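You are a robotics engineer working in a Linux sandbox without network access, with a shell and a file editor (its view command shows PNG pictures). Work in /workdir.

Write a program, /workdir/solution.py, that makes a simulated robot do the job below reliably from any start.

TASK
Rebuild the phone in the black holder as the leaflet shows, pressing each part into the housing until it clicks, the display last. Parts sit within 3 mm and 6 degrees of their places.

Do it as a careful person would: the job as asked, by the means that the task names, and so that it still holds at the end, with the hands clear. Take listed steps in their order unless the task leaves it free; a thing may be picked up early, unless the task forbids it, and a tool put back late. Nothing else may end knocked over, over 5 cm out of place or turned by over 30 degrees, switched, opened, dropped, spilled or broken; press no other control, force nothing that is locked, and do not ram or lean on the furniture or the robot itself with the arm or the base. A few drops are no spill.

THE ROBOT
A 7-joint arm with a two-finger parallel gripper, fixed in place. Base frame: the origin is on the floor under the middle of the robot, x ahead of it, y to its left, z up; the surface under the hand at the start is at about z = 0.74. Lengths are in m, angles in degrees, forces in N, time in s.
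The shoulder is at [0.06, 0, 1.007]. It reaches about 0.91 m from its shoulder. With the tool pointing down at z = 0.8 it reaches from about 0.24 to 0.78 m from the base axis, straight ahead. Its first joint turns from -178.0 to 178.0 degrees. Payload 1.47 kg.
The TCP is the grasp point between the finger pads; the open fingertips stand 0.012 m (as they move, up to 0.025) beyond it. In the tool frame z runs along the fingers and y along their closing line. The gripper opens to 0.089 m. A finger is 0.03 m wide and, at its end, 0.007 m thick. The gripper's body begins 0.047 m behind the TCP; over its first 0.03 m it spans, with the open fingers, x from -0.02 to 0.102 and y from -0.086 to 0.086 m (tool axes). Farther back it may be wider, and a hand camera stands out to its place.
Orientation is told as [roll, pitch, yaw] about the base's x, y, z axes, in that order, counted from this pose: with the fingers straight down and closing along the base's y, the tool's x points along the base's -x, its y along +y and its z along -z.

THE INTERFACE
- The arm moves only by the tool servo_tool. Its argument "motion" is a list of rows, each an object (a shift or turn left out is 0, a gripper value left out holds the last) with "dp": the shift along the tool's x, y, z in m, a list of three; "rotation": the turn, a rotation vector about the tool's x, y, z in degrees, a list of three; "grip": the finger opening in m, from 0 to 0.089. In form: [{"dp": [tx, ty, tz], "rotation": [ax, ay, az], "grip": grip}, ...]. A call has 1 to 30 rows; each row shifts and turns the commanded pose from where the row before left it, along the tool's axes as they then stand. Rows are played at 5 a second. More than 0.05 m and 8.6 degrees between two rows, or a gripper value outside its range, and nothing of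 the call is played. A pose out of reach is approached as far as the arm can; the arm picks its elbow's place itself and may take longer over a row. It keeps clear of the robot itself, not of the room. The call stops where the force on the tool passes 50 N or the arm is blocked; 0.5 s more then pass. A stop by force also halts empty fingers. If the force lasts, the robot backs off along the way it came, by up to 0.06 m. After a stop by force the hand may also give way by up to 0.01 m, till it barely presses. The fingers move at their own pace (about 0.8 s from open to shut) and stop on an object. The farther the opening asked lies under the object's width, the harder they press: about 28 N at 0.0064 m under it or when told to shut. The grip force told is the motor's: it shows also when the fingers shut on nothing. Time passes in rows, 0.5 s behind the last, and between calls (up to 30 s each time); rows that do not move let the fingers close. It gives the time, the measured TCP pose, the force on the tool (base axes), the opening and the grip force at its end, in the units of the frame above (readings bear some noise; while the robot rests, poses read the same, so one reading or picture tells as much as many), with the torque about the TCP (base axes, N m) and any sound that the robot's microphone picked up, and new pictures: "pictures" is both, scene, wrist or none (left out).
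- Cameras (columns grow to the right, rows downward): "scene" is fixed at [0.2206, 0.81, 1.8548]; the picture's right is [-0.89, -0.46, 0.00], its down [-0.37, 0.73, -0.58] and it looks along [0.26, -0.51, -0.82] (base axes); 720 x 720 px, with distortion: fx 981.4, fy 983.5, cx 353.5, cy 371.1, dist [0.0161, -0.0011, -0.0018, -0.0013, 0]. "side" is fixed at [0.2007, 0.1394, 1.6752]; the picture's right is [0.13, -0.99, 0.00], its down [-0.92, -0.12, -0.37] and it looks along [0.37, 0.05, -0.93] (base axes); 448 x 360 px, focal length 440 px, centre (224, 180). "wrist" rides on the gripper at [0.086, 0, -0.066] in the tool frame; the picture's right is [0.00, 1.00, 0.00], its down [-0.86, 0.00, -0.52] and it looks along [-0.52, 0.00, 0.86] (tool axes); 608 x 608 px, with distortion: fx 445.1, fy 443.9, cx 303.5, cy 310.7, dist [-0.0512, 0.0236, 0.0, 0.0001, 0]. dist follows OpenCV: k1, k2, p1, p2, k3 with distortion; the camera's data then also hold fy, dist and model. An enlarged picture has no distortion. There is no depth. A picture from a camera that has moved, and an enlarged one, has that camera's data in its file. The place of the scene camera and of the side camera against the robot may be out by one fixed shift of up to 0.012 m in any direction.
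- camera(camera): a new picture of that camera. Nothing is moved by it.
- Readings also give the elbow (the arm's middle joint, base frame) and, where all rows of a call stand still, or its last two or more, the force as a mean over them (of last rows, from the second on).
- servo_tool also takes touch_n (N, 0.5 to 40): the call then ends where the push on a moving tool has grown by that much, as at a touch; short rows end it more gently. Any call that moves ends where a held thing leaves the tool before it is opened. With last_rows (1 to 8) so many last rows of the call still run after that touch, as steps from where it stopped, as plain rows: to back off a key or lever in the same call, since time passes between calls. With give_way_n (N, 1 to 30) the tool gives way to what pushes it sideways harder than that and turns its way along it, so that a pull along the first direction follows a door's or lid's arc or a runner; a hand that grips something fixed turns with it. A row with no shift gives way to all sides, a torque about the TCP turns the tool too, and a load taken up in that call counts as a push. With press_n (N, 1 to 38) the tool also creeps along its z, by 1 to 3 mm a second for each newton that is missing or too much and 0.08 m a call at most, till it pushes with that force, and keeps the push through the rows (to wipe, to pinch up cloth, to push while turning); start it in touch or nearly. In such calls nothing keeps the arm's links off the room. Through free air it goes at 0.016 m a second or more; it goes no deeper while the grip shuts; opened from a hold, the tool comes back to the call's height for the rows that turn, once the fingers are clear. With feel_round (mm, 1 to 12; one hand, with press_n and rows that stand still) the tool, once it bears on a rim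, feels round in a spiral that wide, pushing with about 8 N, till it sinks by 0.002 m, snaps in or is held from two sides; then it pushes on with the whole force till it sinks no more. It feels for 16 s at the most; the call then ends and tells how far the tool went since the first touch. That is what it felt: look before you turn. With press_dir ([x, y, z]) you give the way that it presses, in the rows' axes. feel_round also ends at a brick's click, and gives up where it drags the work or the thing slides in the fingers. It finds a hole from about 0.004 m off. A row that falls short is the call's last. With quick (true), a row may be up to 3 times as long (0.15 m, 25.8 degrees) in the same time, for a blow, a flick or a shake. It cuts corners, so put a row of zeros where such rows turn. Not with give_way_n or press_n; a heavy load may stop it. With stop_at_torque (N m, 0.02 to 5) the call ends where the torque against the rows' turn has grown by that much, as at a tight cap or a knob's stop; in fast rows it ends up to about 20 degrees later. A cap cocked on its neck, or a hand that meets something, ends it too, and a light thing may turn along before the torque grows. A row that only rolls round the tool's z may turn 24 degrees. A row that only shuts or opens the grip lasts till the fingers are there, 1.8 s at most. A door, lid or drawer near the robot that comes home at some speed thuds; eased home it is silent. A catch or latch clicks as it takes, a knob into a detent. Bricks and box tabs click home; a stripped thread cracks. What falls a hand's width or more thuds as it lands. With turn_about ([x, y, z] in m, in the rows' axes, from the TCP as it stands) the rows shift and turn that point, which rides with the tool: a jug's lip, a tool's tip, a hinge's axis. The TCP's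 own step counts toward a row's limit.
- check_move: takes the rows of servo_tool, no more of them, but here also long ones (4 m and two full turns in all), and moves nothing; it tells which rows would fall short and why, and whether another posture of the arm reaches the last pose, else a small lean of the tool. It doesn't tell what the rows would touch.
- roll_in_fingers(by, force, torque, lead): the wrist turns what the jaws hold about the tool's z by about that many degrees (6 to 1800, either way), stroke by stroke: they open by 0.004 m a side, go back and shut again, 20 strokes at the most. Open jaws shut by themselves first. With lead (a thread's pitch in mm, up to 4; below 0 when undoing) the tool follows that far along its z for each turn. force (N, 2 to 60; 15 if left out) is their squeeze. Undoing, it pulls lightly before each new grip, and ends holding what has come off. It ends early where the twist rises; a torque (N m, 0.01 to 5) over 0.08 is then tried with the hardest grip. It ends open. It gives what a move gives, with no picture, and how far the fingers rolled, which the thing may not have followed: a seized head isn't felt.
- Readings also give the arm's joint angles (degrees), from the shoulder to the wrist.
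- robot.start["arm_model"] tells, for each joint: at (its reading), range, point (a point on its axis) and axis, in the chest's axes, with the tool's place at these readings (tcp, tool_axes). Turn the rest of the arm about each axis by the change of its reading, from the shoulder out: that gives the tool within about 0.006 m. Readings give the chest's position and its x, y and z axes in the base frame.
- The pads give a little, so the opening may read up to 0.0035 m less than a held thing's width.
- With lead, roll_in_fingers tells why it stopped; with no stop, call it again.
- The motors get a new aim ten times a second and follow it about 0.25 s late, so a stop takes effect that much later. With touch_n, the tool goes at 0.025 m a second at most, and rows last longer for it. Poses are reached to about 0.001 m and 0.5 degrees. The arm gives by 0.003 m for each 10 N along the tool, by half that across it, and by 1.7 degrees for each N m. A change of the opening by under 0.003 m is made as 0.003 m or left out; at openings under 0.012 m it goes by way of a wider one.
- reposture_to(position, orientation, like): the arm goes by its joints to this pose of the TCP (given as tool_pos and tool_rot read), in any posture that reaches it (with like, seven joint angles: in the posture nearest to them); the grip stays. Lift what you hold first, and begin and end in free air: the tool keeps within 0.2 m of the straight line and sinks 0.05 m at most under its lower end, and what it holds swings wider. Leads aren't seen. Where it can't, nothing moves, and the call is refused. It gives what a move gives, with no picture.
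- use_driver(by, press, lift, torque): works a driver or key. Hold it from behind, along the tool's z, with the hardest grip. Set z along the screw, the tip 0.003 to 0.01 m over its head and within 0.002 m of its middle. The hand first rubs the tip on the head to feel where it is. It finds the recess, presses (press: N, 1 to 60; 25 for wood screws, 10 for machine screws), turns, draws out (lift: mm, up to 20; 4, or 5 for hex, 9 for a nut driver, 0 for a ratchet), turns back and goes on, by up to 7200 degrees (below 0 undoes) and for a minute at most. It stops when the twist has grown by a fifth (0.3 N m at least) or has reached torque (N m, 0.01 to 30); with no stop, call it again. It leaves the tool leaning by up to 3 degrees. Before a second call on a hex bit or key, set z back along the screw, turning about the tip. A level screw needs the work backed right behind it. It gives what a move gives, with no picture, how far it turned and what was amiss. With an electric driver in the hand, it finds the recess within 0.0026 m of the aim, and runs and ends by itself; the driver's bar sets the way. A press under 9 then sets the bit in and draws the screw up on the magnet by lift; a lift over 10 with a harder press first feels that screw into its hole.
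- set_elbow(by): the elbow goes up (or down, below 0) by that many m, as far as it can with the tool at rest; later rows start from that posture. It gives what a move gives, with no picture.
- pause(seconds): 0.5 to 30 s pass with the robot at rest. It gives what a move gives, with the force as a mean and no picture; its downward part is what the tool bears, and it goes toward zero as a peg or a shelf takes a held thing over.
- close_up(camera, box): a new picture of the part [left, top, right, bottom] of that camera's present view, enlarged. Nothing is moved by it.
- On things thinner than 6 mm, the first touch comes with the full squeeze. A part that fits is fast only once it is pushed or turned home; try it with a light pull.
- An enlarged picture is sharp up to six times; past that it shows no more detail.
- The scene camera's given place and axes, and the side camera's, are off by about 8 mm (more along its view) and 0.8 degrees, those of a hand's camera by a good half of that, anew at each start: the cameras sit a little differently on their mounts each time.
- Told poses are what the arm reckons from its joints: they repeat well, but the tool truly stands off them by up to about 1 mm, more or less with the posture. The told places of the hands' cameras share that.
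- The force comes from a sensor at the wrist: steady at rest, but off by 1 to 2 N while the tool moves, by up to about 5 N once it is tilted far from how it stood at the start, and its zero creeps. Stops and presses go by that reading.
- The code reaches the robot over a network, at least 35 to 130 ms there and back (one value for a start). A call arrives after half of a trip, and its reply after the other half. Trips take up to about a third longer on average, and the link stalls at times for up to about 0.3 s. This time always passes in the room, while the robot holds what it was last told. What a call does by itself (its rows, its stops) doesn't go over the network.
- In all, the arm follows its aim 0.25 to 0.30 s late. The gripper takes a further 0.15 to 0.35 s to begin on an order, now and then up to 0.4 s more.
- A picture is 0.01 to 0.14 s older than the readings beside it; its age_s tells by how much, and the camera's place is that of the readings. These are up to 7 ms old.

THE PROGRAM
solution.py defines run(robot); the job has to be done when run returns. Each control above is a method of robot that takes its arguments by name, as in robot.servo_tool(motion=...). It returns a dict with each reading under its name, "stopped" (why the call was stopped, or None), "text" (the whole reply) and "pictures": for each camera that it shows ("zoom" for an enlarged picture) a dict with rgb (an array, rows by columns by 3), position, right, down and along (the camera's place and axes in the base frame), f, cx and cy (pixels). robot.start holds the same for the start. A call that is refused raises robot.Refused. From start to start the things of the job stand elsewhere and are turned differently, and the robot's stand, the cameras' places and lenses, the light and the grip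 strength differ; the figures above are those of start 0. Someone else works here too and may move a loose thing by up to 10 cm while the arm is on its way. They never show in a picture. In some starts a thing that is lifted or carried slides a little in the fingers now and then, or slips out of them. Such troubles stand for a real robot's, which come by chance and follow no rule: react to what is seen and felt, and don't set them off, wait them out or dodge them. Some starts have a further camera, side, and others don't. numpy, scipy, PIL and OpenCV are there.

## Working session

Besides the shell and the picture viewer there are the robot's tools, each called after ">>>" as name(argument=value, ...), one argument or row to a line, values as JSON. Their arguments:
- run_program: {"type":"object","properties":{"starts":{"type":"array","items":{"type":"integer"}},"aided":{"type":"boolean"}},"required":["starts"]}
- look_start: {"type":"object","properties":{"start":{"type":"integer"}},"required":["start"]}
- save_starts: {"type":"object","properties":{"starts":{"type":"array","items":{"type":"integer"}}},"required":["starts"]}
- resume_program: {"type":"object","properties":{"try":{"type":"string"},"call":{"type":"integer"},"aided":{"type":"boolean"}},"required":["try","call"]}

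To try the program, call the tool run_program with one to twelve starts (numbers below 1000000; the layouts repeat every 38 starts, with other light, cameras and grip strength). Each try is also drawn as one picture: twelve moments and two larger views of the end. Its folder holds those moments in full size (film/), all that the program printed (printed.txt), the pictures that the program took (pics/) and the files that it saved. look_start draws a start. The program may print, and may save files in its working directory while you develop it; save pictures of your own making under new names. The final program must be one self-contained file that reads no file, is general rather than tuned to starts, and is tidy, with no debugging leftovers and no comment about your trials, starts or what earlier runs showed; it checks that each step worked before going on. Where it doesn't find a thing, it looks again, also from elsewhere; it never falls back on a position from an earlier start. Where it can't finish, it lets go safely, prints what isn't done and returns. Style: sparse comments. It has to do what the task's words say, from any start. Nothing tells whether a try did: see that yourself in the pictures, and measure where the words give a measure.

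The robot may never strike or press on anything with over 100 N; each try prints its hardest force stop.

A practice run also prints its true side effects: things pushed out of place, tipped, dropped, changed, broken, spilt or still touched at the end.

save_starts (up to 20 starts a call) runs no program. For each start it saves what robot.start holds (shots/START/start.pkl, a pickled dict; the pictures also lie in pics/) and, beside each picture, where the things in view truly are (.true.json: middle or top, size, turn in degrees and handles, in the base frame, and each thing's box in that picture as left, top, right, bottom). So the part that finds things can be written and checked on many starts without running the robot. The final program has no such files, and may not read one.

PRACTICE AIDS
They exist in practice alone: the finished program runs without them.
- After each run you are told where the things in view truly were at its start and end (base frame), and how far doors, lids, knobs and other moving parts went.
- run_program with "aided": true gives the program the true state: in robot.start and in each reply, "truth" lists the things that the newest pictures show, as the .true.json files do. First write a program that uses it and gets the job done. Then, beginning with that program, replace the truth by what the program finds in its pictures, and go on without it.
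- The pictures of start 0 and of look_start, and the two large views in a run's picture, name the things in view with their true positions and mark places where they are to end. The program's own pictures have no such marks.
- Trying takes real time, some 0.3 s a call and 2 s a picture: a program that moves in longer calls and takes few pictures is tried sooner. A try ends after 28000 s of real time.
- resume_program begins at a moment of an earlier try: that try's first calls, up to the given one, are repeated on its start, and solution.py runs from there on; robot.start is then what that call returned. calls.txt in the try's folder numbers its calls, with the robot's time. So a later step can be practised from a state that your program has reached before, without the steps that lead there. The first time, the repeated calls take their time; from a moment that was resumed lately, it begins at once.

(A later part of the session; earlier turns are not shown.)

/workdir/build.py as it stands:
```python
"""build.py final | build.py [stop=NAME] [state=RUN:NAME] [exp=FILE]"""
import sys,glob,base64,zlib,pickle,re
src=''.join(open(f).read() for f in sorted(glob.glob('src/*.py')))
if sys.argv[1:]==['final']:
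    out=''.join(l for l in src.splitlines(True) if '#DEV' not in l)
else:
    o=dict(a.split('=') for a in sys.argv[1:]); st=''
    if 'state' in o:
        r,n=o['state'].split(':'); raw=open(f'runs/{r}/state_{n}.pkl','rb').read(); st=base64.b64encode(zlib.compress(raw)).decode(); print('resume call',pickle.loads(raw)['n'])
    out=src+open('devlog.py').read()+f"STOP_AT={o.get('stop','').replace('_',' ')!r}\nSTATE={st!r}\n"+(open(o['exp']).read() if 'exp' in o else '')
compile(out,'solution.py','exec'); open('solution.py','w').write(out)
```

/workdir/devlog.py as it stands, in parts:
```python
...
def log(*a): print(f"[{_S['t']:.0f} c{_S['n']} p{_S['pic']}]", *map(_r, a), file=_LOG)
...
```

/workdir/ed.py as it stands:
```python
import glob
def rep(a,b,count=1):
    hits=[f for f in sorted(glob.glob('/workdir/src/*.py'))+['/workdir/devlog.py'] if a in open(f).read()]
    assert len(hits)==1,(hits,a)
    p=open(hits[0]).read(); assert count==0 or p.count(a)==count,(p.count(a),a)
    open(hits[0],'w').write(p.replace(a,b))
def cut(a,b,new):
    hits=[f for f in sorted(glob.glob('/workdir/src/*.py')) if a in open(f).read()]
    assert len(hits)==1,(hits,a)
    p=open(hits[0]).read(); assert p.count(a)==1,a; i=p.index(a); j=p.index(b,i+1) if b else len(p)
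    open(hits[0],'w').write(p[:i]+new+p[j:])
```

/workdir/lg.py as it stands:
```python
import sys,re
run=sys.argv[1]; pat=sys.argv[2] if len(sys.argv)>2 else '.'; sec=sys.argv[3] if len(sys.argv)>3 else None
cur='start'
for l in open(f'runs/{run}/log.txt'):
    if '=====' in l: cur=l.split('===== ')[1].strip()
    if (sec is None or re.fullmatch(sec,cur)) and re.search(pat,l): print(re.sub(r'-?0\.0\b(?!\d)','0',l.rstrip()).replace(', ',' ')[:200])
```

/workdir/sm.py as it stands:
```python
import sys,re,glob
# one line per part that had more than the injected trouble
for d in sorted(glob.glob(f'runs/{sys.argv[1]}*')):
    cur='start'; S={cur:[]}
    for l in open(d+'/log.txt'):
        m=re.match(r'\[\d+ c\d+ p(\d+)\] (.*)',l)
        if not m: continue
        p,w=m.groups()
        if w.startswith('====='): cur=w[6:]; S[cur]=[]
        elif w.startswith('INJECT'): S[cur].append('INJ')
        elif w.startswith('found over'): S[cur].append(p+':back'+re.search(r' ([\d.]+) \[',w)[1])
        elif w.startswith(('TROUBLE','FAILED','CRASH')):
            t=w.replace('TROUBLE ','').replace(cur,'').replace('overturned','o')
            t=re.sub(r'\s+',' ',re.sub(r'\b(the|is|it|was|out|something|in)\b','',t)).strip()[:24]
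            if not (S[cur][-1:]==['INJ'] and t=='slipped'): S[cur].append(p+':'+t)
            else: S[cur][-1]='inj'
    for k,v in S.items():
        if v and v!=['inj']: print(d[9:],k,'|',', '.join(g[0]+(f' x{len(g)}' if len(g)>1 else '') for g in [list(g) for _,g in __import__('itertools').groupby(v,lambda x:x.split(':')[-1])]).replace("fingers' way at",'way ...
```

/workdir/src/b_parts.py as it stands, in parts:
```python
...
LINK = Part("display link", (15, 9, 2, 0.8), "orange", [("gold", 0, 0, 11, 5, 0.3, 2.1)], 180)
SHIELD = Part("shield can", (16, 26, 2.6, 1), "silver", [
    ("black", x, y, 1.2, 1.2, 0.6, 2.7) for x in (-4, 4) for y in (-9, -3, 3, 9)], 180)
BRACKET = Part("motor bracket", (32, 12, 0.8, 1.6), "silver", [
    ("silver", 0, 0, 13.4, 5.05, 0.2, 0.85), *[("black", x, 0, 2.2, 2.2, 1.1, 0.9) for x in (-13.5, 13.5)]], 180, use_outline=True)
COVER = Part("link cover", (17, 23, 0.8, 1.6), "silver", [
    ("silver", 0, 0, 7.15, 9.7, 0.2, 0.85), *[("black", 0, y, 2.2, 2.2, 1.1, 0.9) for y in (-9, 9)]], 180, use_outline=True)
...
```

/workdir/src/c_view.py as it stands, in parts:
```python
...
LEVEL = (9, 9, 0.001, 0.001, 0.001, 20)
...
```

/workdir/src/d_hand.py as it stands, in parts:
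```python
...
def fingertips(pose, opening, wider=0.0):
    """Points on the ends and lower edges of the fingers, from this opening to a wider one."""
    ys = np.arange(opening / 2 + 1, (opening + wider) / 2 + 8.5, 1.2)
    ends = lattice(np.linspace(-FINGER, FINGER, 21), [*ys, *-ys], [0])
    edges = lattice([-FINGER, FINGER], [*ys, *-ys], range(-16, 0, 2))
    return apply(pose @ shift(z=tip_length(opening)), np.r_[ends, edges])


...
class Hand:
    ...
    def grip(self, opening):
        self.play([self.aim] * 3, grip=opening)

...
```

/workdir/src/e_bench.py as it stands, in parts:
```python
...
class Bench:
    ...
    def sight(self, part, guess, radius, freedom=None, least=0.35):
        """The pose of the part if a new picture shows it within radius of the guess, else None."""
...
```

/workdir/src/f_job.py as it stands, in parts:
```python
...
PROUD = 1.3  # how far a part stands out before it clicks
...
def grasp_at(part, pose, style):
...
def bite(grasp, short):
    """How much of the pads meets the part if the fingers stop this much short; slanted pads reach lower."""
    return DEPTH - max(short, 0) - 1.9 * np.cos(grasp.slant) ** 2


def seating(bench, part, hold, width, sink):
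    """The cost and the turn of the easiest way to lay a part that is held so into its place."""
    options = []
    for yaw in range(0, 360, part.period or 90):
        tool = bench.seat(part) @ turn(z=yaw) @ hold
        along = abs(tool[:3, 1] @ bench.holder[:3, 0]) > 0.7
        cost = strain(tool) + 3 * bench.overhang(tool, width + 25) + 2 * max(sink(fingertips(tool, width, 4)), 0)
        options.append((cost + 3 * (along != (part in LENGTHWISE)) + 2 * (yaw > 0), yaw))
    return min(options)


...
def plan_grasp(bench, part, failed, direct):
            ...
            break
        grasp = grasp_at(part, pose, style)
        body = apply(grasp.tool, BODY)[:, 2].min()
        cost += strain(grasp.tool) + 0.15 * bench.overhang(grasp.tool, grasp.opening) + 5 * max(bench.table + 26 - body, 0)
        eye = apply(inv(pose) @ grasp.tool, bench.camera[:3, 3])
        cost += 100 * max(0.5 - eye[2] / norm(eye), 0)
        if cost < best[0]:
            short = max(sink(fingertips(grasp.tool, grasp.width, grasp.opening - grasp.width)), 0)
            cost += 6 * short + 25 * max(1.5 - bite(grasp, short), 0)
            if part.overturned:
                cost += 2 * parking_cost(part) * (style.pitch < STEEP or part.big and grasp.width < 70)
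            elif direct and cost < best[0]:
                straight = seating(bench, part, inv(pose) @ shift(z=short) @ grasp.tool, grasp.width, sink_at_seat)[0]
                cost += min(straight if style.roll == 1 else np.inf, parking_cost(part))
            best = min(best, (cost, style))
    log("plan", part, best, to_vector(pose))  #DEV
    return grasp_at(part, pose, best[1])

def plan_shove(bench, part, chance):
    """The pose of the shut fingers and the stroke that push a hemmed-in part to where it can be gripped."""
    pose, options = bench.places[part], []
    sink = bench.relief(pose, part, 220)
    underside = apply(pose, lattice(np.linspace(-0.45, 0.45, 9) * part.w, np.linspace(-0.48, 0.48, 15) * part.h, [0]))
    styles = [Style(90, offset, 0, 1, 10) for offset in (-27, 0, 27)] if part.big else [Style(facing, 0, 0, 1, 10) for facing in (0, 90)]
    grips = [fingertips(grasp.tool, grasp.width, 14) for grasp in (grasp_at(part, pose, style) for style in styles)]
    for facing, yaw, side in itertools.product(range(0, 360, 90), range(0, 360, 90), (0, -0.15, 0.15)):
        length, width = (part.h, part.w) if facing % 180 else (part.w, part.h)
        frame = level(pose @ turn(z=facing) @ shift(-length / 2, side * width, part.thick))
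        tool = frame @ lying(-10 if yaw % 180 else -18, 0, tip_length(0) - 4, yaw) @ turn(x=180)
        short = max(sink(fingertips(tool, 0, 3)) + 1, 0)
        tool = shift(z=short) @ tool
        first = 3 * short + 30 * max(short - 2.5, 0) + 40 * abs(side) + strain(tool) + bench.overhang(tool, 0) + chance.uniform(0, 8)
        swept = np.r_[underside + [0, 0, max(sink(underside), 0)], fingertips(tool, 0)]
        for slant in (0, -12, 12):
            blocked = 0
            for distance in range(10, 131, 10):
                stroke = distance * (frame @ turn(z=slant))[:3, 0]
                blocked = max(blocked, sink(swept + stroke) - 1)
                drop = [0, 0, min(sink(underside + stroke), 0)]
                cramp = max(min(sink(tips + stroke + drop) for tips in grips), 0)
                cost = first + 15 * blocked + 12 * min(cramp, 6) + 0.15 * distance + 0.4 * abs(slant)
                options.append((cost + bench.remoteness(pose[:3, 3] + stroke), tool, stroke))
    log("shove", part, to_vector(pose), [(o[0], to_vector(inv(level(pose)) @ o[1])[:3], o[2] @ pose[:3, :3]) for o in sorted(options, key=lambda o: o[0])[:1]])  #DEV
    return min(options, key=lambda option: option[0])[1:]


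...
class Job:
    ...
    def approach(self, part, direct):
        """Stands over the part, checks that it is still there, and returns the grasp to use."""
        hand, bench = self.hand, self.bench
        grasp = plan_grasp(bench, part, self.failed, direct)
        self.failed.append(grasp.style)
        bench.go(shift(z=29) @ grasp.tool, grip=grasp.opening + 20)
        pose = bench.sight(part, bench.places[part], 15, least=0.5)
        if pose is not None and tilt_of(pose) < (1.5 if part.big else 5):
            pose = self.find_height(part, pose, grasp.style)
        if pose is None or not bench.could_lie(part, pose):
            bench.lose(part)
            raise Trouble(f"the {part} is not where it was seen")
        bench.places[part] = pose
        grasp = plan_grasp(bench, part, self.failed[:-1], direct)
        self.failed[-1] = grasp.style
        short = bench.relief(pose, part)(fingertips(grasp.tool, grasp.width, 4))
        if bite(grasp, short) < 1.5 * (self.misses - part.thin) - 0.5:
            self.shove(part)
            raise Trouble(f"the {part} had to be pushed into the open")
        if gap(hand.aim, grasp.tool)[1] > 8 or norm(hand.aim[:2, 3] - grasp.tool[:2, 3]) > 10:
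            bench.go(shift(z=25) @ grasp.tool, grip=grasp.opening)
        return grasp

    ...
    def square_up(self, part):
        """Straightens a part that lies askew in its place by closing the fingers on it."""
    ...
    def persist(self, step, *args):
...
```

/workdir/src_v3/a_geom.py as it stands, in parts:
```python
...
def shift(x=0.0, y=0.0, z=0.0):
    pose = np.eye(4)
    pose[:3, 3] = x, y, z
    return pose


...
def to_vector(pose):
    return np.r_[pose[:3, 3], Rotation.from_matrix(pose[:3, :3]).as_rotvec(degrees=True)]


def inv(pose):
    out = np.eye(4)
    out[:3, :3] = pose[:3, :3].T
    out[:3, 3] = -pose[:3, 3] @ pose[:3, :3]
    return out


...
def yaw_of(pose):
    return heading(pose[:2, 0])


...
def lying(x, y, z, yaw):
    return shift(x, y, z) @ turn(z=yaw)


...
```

View /workdir/m.png

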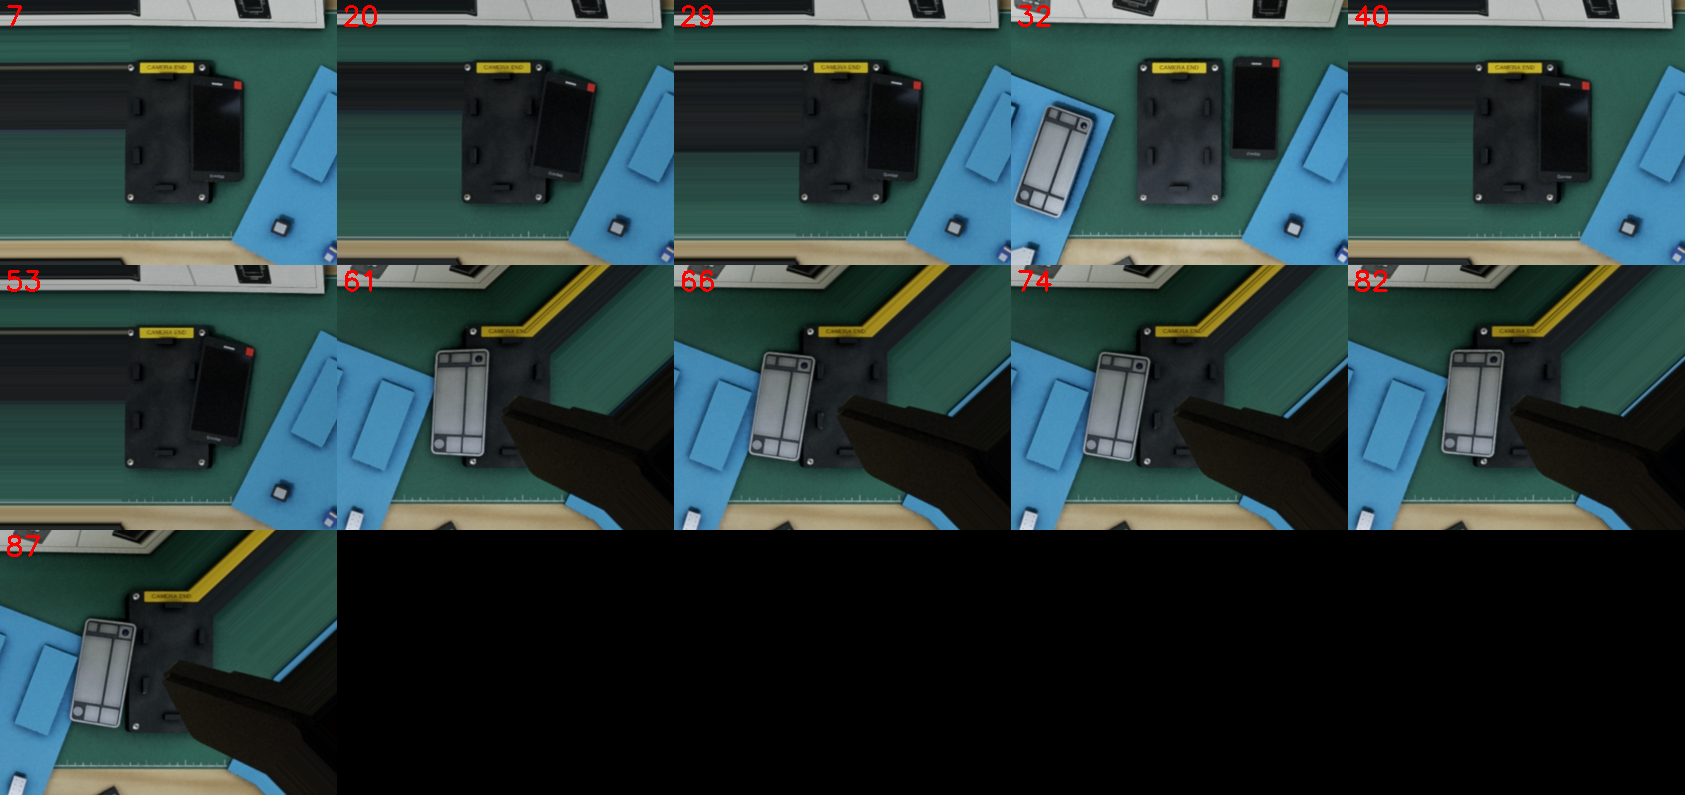

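```bash
cd /workdir && python - <<'E'
from ed import *
rep('''            cost += 6 * short + 25 * max(1.5 - bite(grasp, short), 0)
''','''            cost += 6 * short + 25 * max(1.5 - bite(grasp, short), 0) + 100 * (bite(grasp, short) < least_bite(part))
''')
rep('''def seating(bench''','''def least_bite(part):
    return -2.0 if part.thin else -0.5


def seating(bench''')
rep("< 1.5 * (self.misses - part.thin) - 0.5:","< least_bite(part) + 1.5 * self.misses:")
rep('''    grips = [fingertips(grasp.tool, grasp.width, 14) for grasp in (grasp_at(part, pose, style) for style in styles)]
''','''    fallen = lying(*pose[:2, 3], underside[:, 2].min(), yaw_of(pose))
    grasps = [grasp_at(part, at, style) for at in (pose, fallen) for style in styles]
    grips = [fingertips(grasp.tool, grasp.width, 14) for grasp in grasps]
''')
E
python build.py state=032_start30:housing exp=x2.py
```

```text
resume call 69
```

>>> resume_program(
  try="032_start30",
  call=69,
)

```text
start 30: the program ran to its end; ended at 736 s after 432 calls; force stops 0; side effects: none; picture: runs/036_start30/film.png
truly, at the start (base frame, m): phone housing middle [0.668, 0.29, 0.755], turned -103.0 degrees; main board middle [0.712, 0.439, 0.754], turned -103.0 degrees; flat battery middle [0.611, 0.425, 0.752], turned 118.0 degrees; main camera middle [0.667, -0.115, 0.754], turned -101.0 degrees; earpiece middle [0.6, -0.095, 0.754], turned -111.0 degrees; selfie camera middle [0.651, -0.168, 0.754], turned -112.0 degrees; loudspeaker middle [0.542, 0.007, 0.754], turned -102.0 degrees; charging module middle [0.522, -0.06, 0.754], turned -113.0 degrees; vibration motor middle [0.584, -0.147, 0.754], turned -107.0 degrees; shield can middle [0.545, 0.312, 0.753], turned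 -101.0 degrees; display link middle [0.559, 0.365, 0.753], turned -110.0 degrees; link cover middle [0.572, 0.418, 0.752], turned -101.0 degrees; motor bracket middle [0.588, 0.476, 0.752], turned -109.0 degrees; display panel middle [0.662, -0.028, 0.752], turned -109.0 degrees; small parts board middle [0.601, -0.074, 0.746], turned -107.0 degrees
truly, at the end (base frame, m): phone housing middle [0.668, 0.291, 0.755], turned -102.0 degrees; main board middle [0.713, 0.44, 0.754], turned -102.0 degrees; flat battery middle [0.46, 0.14, 0.742], turned -150.0 degrees; main camera middle [0.667, -0.115, 0.754], turned -101.0 degrees; earpiece middle [0.6, -0.095, 0.754], turned -111.0 degrees; selfie camera middle [0.651, -0.168, 0.754], turned -112.0 degrees; loudspeaker middle [0.542, 0.007, 0.754], turned -102.0 degrees; charging module middle [0.522, -0.06, 0.754], turned -113.0 degrees; vibration motor middle [0.584, -0.147, 0.754], turned -107.0 degrees; shield can middle [0.547, 0.312, 0.753], turned -100.0 degrees; display link middle [0.56, 0.365, 0.753], turned -109.0 degrees; link cover middle [0.573, 0.419, 0.752], turned -101.0 degrees; motor bracket middle [0.588, 0.477, 0.752], turned -108.0 degrees; display panel middle [0.662, -0.027, 0.752], turned -109.0 degrees; large parts board middle [0.645, 0.375, 0.746], turned -104.0 degrees; phone leaflet middle [0.909, 0.131, 0.873], turned -91.0 degrees
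```

```bash
cd /workdir && python sm.py 036; python lg.py 036_start30 "shove|CRASH|Error"; cat > x3.py <<'E'

def experiment(job):
    h, b = job.hand, job.bench
    real = Job.press; lay = Job.lay_in; rng = np.random.default_rng()
    def seen(part):
        seat = b.seat(part) @ shift(z=PROUD); p = b.sight(part, seat, 8, LEVEL, 0.5)
        return None if p is None else to_vector(inv(seat) @ p)[[0, 1, 5]]
    def press(self, part):
        for i in range(5):
            if h.clicks > job.clicks: log('SQ clicked'); break
            keep = b.phone; s = b.seat(part); b.phone = s @ lying(0, 0, 0, rng.choice([-1, 1]) * rng.uniform(5, 9)) @ inv(s) @ keep
            job.square_up(part); b.phone = keep; a = seen(part)
            job.square_up(part); log('SQ', part, a, seen(part))
        return real(self, part)
    Job.press = press
    for part in (LINK, SHIELD, BRACKET, COVER):
        job.persist(job.install, part); h.grip(40); log('SQ final', seen(part))
E
python build.py state=032_start8:display_link exp=x3.py
```

```text
start30 housing1 | 55:way housing x2, 58:housing had to be pushed x2
start30 housing4 | 79:way housing x2, 82:housing had to be pushed x2
[407 c305 p58] shove housing [668.54 232.0 746.87 9.97 8.75 -97.53] [[19.27 [1.07 -74.0 24.75] [-0.01 80 0.07]]]
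[428 c312 p58] shoved [47.9 -6.83 -0.22] [79.24 -11.0 0] None
[442 c320 p59] shove housing [713.0 225.14 744.75 5.05 3.56 -97.39] [[8.5 [0.41 -82.05 24.13] [0.03 30 -0.3]]]
[460 c326 p59] shoved [35.41 -5.06 0.71] [29.74 -3.91 0] None
[653 c459 p82] shove housing [669.01 236.24 746.99 10.61 9.27 -97.82] [[27.12 [1.14 -81.99 24.75] [-0.02 80 0.08]]]
[670 c464 p82] shoved [48.4 -7.28 -0.64] [79.17 -11.46 0] None
[679 c471 p83] shove housing [713.8 226.75 744.29 5.32 3.75 -98.16] [[7.84 [0.44 -82.05 24.14] [0.03 30 -0.3]]]
[695 c476 p83] shoved [35.57 -5.15 0.07] [29.69 -4.32 0] None
resume call 389
```

>>> resume_program(
  try="032_start8",
  call=389,
)

```text
start 8: the program ran to its end; ended at 1485 s after 808 calls; force stops 0; side effects: none; picture: runs/037_start8/film.png
truly, at the start (base frame, m): phone housing middle [0.636, 0.363, 0.755], turned -93.0 degrees; main board middle [0.654, 0.517, 0.754], turned -93.0 degrees; flat battery middle [0.77, 0.13, 0.742], turned 139.0 degrees; main camera middle [0.653, 0.034, 0.754], turned -86.0 degrees; earpiece middle [0.583, 0.036, 0.754], turned -96.0 degrees; selfie camera middle [0.651, -0.021, 0.754], turned -97.0 degrees; loudspeaker middle [0.5, 0.118, 0.754], turned -87.0 degrees; charging module middle [0.498, 0.048, 0.754], turned -98.0 degrees; vibration motor middle [0.581, -0.019, 0.754], turned -92.0 degrees; shield can middle [0.51, 0.364, 0.753], turned -91.0 degrees; display link middle [0.515, 0.419, 0.753], turned -100.0 degrees; link cover middle [0.52, 0.473, 0.752], turned -92.0 degrees; motor bracket middle [0.525, 0.533, 0.752], turned -99.0 degrees; display panel middle [0.625, 0.117, 0.752], turned -94.0 degrees
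truly, at the end (base frame, m): phone housing middle [0.66, 0.24, 0.757], turned -90.0 degrees; main board middle [0.662, 0.222, 0.758], turned -90.0 degrees; flat battery middle [0.662, 0.251, 0.758], turned -89.0 degrees; main camera middle [0.713, 0.221, 0.758], turned 90.0 degrees; earpiece middle [0.715, 0.241, 0.758], turned -90.0 degrees; selfie camera middle [0.715, 0.261, 0.758], turned 89.0 degrees; loudspeaker middle [0.608, 0.223, 0.758], turned -90.0 degrees; charging module middle [0.608, 0.244, 0.758], turned -90.0 degrees; vibration motor middle [0.608, 0.261, 0.758], turned -2.0 degrees; shield can middle [0.46, 0.232, 0.741], turned 90.0 degrees; display link middle [0.69, 0.223, 0.759], turned -90.0 degrees; link cover middle [0.52, 0.474, 0.752], turned -92.0 degrees; motor bracket middle [0.525, 0.533, 0.752], turned -99.0 degrees; display panel middle [0.625, 0.117, 0.752], turned -94.0 degrees; large parts board middle [0.598, 0.442, 0.746], turned -95.0 degrees; phone clip middle [0.566, 0.688, 0.788], turned -90.0 degrees
Trying again: the display link did not go in.
Trying again: something is in the fingers' way at the display link.
Trying again: something is in the fingers' way at the display link.
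Trying again: the display link slipped out.
Trying again: the display link did not go in.
Trying again: the display link had to be pushed into the open.
Trying again: the display link is not where it was seen.
Trying again: something is in the fingers' way at the display link.
Trying again: something is in the fingers' way at the display link.
Trying again: the shield can did not go in.
Trying again: the shield can is not where it was seen.
Trying again: the shield can is nowhere to be seen.
Trying again: the overturned shield can slipped out.
Trying again: the overturned shield can slipped out.
Trying again: the shield can is nowhere to be seen.
CRASH )
  File "solution.py", line 924, in locate
    raise Lost(f"the {part} is nowhere to be seen")
<run_path>.Lost: the shield can is nowhere to be seen
```

```bash
cd /workdir && python lg.py 037_start8 "SQ|squared|CRASH|Error|TROUB" | cut -c1-100 | awk '/squared/{printf "%s/%s/%s ", $5,$6,$7; next} {print}'
```

```text
[566 c419 p8] TROUBLE misplaced
[583 c432 p10] TROUBLE something is in the fingers' way at the display link
[609 c448 p12] TROUBLE something is in the fingers' way at the display link
[644 c467 p14] TROUBLE the display link slipped out
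[652 c474 p17] TROUBLE misplaced
[679 c484 p18] TROUBLE the display link had to be pushed into the open
[686 c490 p19] TROUBLE the display link is not where it was seen
[728 c514 p23] TROUBLE something is in the fingers' way at the display link
[759 c532 p25] TROUBLE something is in the fingers' way at the display link
[812 c568 p32] SQ clicked
[826 c578 p33] SQ final [-0.74 0.12 0.08]
3.57/14.0/0.1 3.37/12.0/0.3 [884 c621 p42] SQ shield can None None
3.57/13.6/0.1 3.37/13.6/0.2 [915 c642 p44] SQ shield can None None
3.27/13.6/0 3.27/13.6/0 [933 c654 p46] SQ shield can None None
3.47/13.6/0.1 3.07/13.6/0 [953 c668 p48] SQ shield can None None
3.37/13.6/0 2.77/15.2/3.3 [971 c680 p50] SQ shield can None None
[988 c692 p50] TROUBLE misplaced
[995 c696 p51] TROUBLE the shield can is not where it was seen
[1234 c935 p224] TROUBLE the shield can is nowhere to be seen
[1272 c962 p236] TROUBLE the overturned shield can slipped out
[1316 c1001 p256] TROUBLE the overturned shield can slipped out
[1482 c1197 p416] TROUBLE the shield can is nowhere to be seen
[1482 c1197 p416] CRASH Traceback (most recent call last):
    job.persist(job.install part); h.grip(40); log('SQ final' seen(part))
```

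```bash
cd /workdir && wc -l src/*.py && cat src/a_geom.py src/b_parts.py
```

```text
   86 src/a_geom.py
  139 src/b_parts.py
  248 src/c_view.py
  169 src/d_hand.py
  377 src/e_bench.py
  478 src/f_job.py
 1497 total
"""Rebuilds the phone in its holder. Lengths are in mm, angles in degrees, poses are 4x4 matrices."""
import copy
import itertools
from collections import namedtuple

import cv2
import numpy as np
from scipy.optimize import least_squares
from scipy.spatial.transform import Rotation


class Trouble(Exception):
    """A step did not work."""


class Lost(Trouble):
    """A search of the whole bench found nothing."""


# ---------------------------------------------------------------- geometry

def shift(x=0.0, y=0.0, z=0.0):
    pose = np.eye(4)
    pose[:3, 3] = x, y, z
    return pose


def turn(x=0.0, y=0.0, z=0.0):
    pose = np.eye(4)
    pose[:3, :3] = cv2.Rodrigues(np.radians([x, y, z], dtype=float))[0]
    return pose


def from_vector(v):
    return shift(*v[:3]) @ turn(*v[3:6])


def to_vector(pose):
    return np.r_[pose[:3, 3], Rotation.from_matrix(pose[:3, :3]).as_rotvec(degrees=True)]


def inv(pose):
    out = np.eye(4)
    out[:3, :3] = pose[:3, :3].T
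    out[:3, 3] = -pose[:3, 3] @ pose[:3, :3]
    return out


def apply(pose, points):
    return np.asarray(points, float) @ pose[:3, :3].T + pose[:3, 3]


def norm(v):
    return np.linalg.norm(v, axis=-1)


def wrap(angle, period=360.0):
    return (angle + period / 2) % period - period / 2


def heading(v):
    return np.degrees(np.arctan2(v[1], v[0]))


def yaw_of(pose):
    return heading(pose[:2, 0])


def tilt_of(pose):
    return np.degrees(np.arccos(min(1.0, abs(pose[2, 2]))))


def lying(x, y, z, yaw):
    return shift(x, y, z) @ turn(z=yaw)


def gap(a, b):
    """Distance and angle between two poses."""
    v = to_vector(inv(a) @ b)
    return norm(v[:3]), norm(v[3:])


def lattice(*axes):
    return np.stack(np.meshgrid(*axes, indexing="ij"), -1).reshape(-1, len(axes)).astype(float)


# ---------------------------------------------------------------- the parts

COLOURS = {
    "black": (30, 30, 32), "grey": (95, 95, 105), "silver": (160, 160, 162), "gold": (190, 150, 35),
    "orange": (175, 85, 15), "green": (15, 85, 40), "navy": (25, 55, 135), "red": (190, 35, 30),
    "lens": (35, 45, 95),
}
# Hue, its spread and the least saturation.
HUES = {"gold": (48, 12, 0.5), "orange": (27, 11, 0.5), "green": (145, 20, 0.55), "navy": (230, 11, 0.45),
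        "red": (2, 12, 0.5), "blue": (203, 11, 0.36), "lens": (230, 14, 0.36)}

# A rounded rectangle on a part's top at height z; a pocket also has the height of its rim.
Mark = namedtuple("Mark", "colour x y w h r z rim", defaults=(None,))


def outline(x, y, w, h, r, step):
    """Points and outward normals along a rounded rectangle."""
    points, normals = [], []
    for k in range(4):
        n = np.array([np.cos(k * np.pi / 2), np.sin(k * np.pi / 2)]).round()
        t = np.array([-n[1], n[0]])
        out, half = abs(n) @ [w / 2, h / 2], abs(t) @ [w / 2, h / 2] - r
        count = int(round(2 * half / step))
        for s in (np.arange(count) + 0.5) / max(count, 1) * 2 - 1:
            points.append(n * out + t * half * s)
            normals.append(n)
        count = int(round(r * np.pi / 2 / step))
        for a in (np.arange(count) + 0.5) / max(count, 1) * np.pi / 2:
            normals.append(n * np.cos(a) + t * np.sin(a))
            points.append(n * (out - r) + t * half + r * normals[-1])
    return np.array(points) + [x, y], np.array(normals)


def outside_by(points, x, y, w, h, r):
    """Signed distance of points from a rounded rectangle."""
    q = abs(points[..., :2] - [x, y]) - [w / 2 - r, h / 2 - r]
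    return norm(np.maximum(q, 0)) + np.minimum(q.max(-1), 0) - r


class Part:
    """A part's look. Its frame lies in the middle of its underside, y toward the phone's camera end."""

    def __init__(self, name, size, colour, marks, period=360, use_outline=False, overturned=False):
        self.name, self.colour, self.period, self.overturned = name, colour, period, overturned
        self.w, self.h, self.thick, self.r = size
        self.marks = [Mark(*m) for m in marks]
        self.radius = np.hypot(self.w, self.h) / 2
        self.big, self.thin = self.h > 60, self.thick < 3
        rows = []
        for i, m in enumerate(self.marks):
            points, normals = outline(*m[1:6], min((m.w + m.h) / 14, 2.0))
            under = [u.colour for u in self.marks[:i] if outside_by(np.array(m[1:3]), *u[1:6]) < 0]
            contrast = np.subtract(COLOURS[(under or [colour])[-1]], COLOURS[m.colour]) + 1
            rows += [[*p, *n, m.rim or m.z, m.z, *contrast / norm(contrast), i] for p, n in zip(points, normals)]
        if use_outline:
            points, normals = outline(0, 0, self.w, self.h, self.r, min((self.w + self.h) / 30, 3.0))
            rows += [[*p, *n, 0.4, self.thick - (0.4 if self.big else 0.12), 0, 0, 0, -1] for p, n in zip(points, normals)]
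        # x, y, normal, height seen from outside and from inside, colour step going out, mark number
        self.edges = np.array(rows)

    def __repr__(self):
        return self.name

    def corners(self, pose, margin=0.0):
        x, y = self.w / 2 + margin, self.h / 2 + margin
        return apply(pose, lattice([-x, x], [-y, y], [0, self.thick]))


HOLDER = Part("holder", (103.3, 175.2, 14.4, 5.8), "black", [
    ("gold", 0, 80, 66.2, 12.2, 0.6, 14),
    *[("silver", x, y, 7.2, 7.2, 3.6, 15.1) for x in (-44, 44) for y in (-80, 80)],
    *[("black", x, y, 2.4, 2.4, 1.2, 16) for x in (-44, 44) for y in (-80, 80)]], use_outline=True)
HOUSING = Part("housing", (60, 128, 5.2, 6), "black", [
    ("silver", 0, 0, 60, 128, 6.1, 5.2), ("black", 0, 0, 56.6, 124.6, 4.4, 5.2),
    ("silver", -11.3, 2.5, 32.66, 82.66, 0.6, 1.2, 3.1), ("silver", 17.7, 2.5, 19.66, 82.66, 0.6, 1.2, 3.1),
    ("silver", -20.5, 55, 10.66, 10.66, 0.6, 1.2, 3.1), ("silver", -1, 55, 20.66, 10.66, 0.6, 1.2, 3.1),
    ("silver", 19.5, 53.5, 14.66, 14.66, 0.6, 1.2, 3.1), ("silver", -21, -51.5, 11.6, 11.6, 5.8, 1.2, 3.1),
    ("silver", -4, -51.5, 16.66, 18.66, 0.6, 1.2, 3.1), ("silver", 17, -51.5, 20.66, 18.66, 0.6, 1.2, 3.1),
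    ("black", 19.5, 53.5, 8.9, 8.9, 4.45, 1.2)])
BOARD = Part("main board", (19, 82, 2.4, 1), "green", [
    ("silver", 0, -33, 13, 11, 0.4, 2.6), ("black", 0, -14, 11, 7, 0.3, 2.5), ("black", 0, -3, 11, 11, 0.3, 2.5),
    ("black", 0, 11.5, 9, 6, 0.3, 2.5), ("black", 0, 28, 12, 5, 0.3, 2.45), ("gold", 0, 28, 10, 1.5, 0.3, 2.45),
    ("gold", 0, 19.75, 5, 4, 1.4, 4.2), ("gold", 0, 36.25, 5, 4, 1.4, 4.2)], use_outline=True)
BATTERY = Part("battery", (32, 82, 4.6, 1.5), "black", [
    ("gold", 0, -36, 30, 8, 0.4, 4.65), ("silver", 0, 5, 13.1, 21.1, 0.4, 4.65)], use_outline=True)
SELFIE = Part("selfie camera", (10, 10, 4.6, 1), "black", [], 90, use_outline=True)
EARPIECE = Part("earpiece", (20, 10, 4.6, 1.5), "grey", [("black", 0, 0, 14, 3.5, 1.7, 4.7)], 180)
CAMERA = Part("main camera", (14, 14, 4.8, 1.5), "silver", [
    ("orange", 0, 0, 11, 11, 0.3, 4.9), ("black", 0, 0, 5, 5, 0.3, 4.9)], 90)
MOTOR = Part("vibration motor", (11, 11, 4.2, 5.5), "gold", [("black", 0, 0, 7.3, 7.3, 3.65, 4.3)], 0)
CHARGER = Part("charging module", (16, 18, 4.2, 1), "navy", [
    ("gold", 0, 5.5, 10, 2, 0.3, 4.3), ("silver", 0, -5.2, 8.4, 7.6, 0.8, 4.3)])
SPEAKER = Part("loudspeaker", (20, 18, 4.6, 1.8), "black", [("silver", 0, 0, 13, 11, 1.8, 4.7)], 180)
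LINK = Part("display link", (15, 9, 2, 0.8), "orange", [("gold", 0, 0, 11, 5, 0.3, 2.1)], 180)
SHIELD = Part("shield can", (16, 26, 2.6, 1), "silver", [
    ("black", x, y, 1.2, 1.2, 0.6, 2.7) for x in (-4, 4) for y in (-9, -3, 3, 9)], 180)
BRACKET = Part("motor bracket", (32, 12, 0.8, 1.6), "silver", [
    ("silver", 0, 0, 13.4, 5.05, 0.2, 0.85), *[("black", x, 0, 2.2, 2.2, 1.1, 0.9) for x in (-13.5, 13.5)]], 180, use_outline=True)
COVER = Part("link cover", (17, 23, 0.8, 1.6), "silver", [
    ("silver", 0, 0, 7.15, 9.7, 0.2, 0.85), *[("black", 0, y, 2.2, 2.2, 1.1, 0.9) for y in (-9, 9)]], 180, use_outline=True)
DISPLAY = Part("display", (60, 128.4, 4.6, 7), "black", [
    ("black", 0, 0.15, 54, 104, 0.4, 4.65), ("red", 24.55, 57.85, 8.05, 9.15, 0.4, 4.7),
    ("silver", 0, 56.4, 12, 1.8, 0.9, 4.7)], use_outline=True)
# The lens shows its colour only while the fingers don't shade it.
FROM_AFAR = {SELFIE: Part(SELFIE.name, (10, 10, 4.6, 1), "black", [("lens", 0, 0, 3.8, 3.8, 1.9, 4.9)], 90, use_outline=True)}

# The leaflet's order, with each part's place in the housing.
SEATS = {
    BOARD: (17.7, 2.5, 1.2), BATTERY: (-11.3, 2.5, 1.2),
    SELFIE: (-20.5, 55, 1.2), EARPIECE: (-1, 55, 1.2), CAMERA: (19.5, 53.5, 1.2),
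    MOTOR: (-21, -51.5, 1.2), CHARGER: (-4, -51.5, 1.2), SPEAKER: (17, -51.5, 1.2),
    LINK: (17.7, 30.5, 3.6), SHIELD: (17.7, -5.5, 3.6),
    BRACKET: (-11, -51.5, 5.4), COVER: (17.7, 30.5, 5.6),
    DISPLAY: (0, 0, 5.2),
}


def wrong_faces(part):
    """The plain looks of a narrow part that lies upside down or stands on an edge."""
    sizes = [(part.w, part.h, part.thick, part.r)] * (part.w < 40)
    sizes += [(a, part.thick, b, 0.4) for a, b in {(part.w, part.h), (part.h, part.w)} if not (part.thin or part.big)]
    return [Part(f"overturned {part}", size, part.colour, [], 180 * (size[3] < size[0] / 2), use_outline=True, overturned=True)
            for size in sizes]


WRONG_FACES = {part: wrong_faces(part) for part in [HOUSING, *SEATS]}


def assembly(parts):
    """The look of the housing with these parts in it."""
    whole = copy.copy(HOUSING)
    for part in parts:
        x, y, z = SEATS[part]
        bare = outside_by(whole.edges, x, y, part.w, part.h, part.r) > 1.2
        marks = part.edges[part.edges[:, 9] >= 0] + [x, y, 0, 0, z, z, 0, 0, 0, 0]
        whole.edges = np.r_[whole.edges[bare], marks]
    return whole
```

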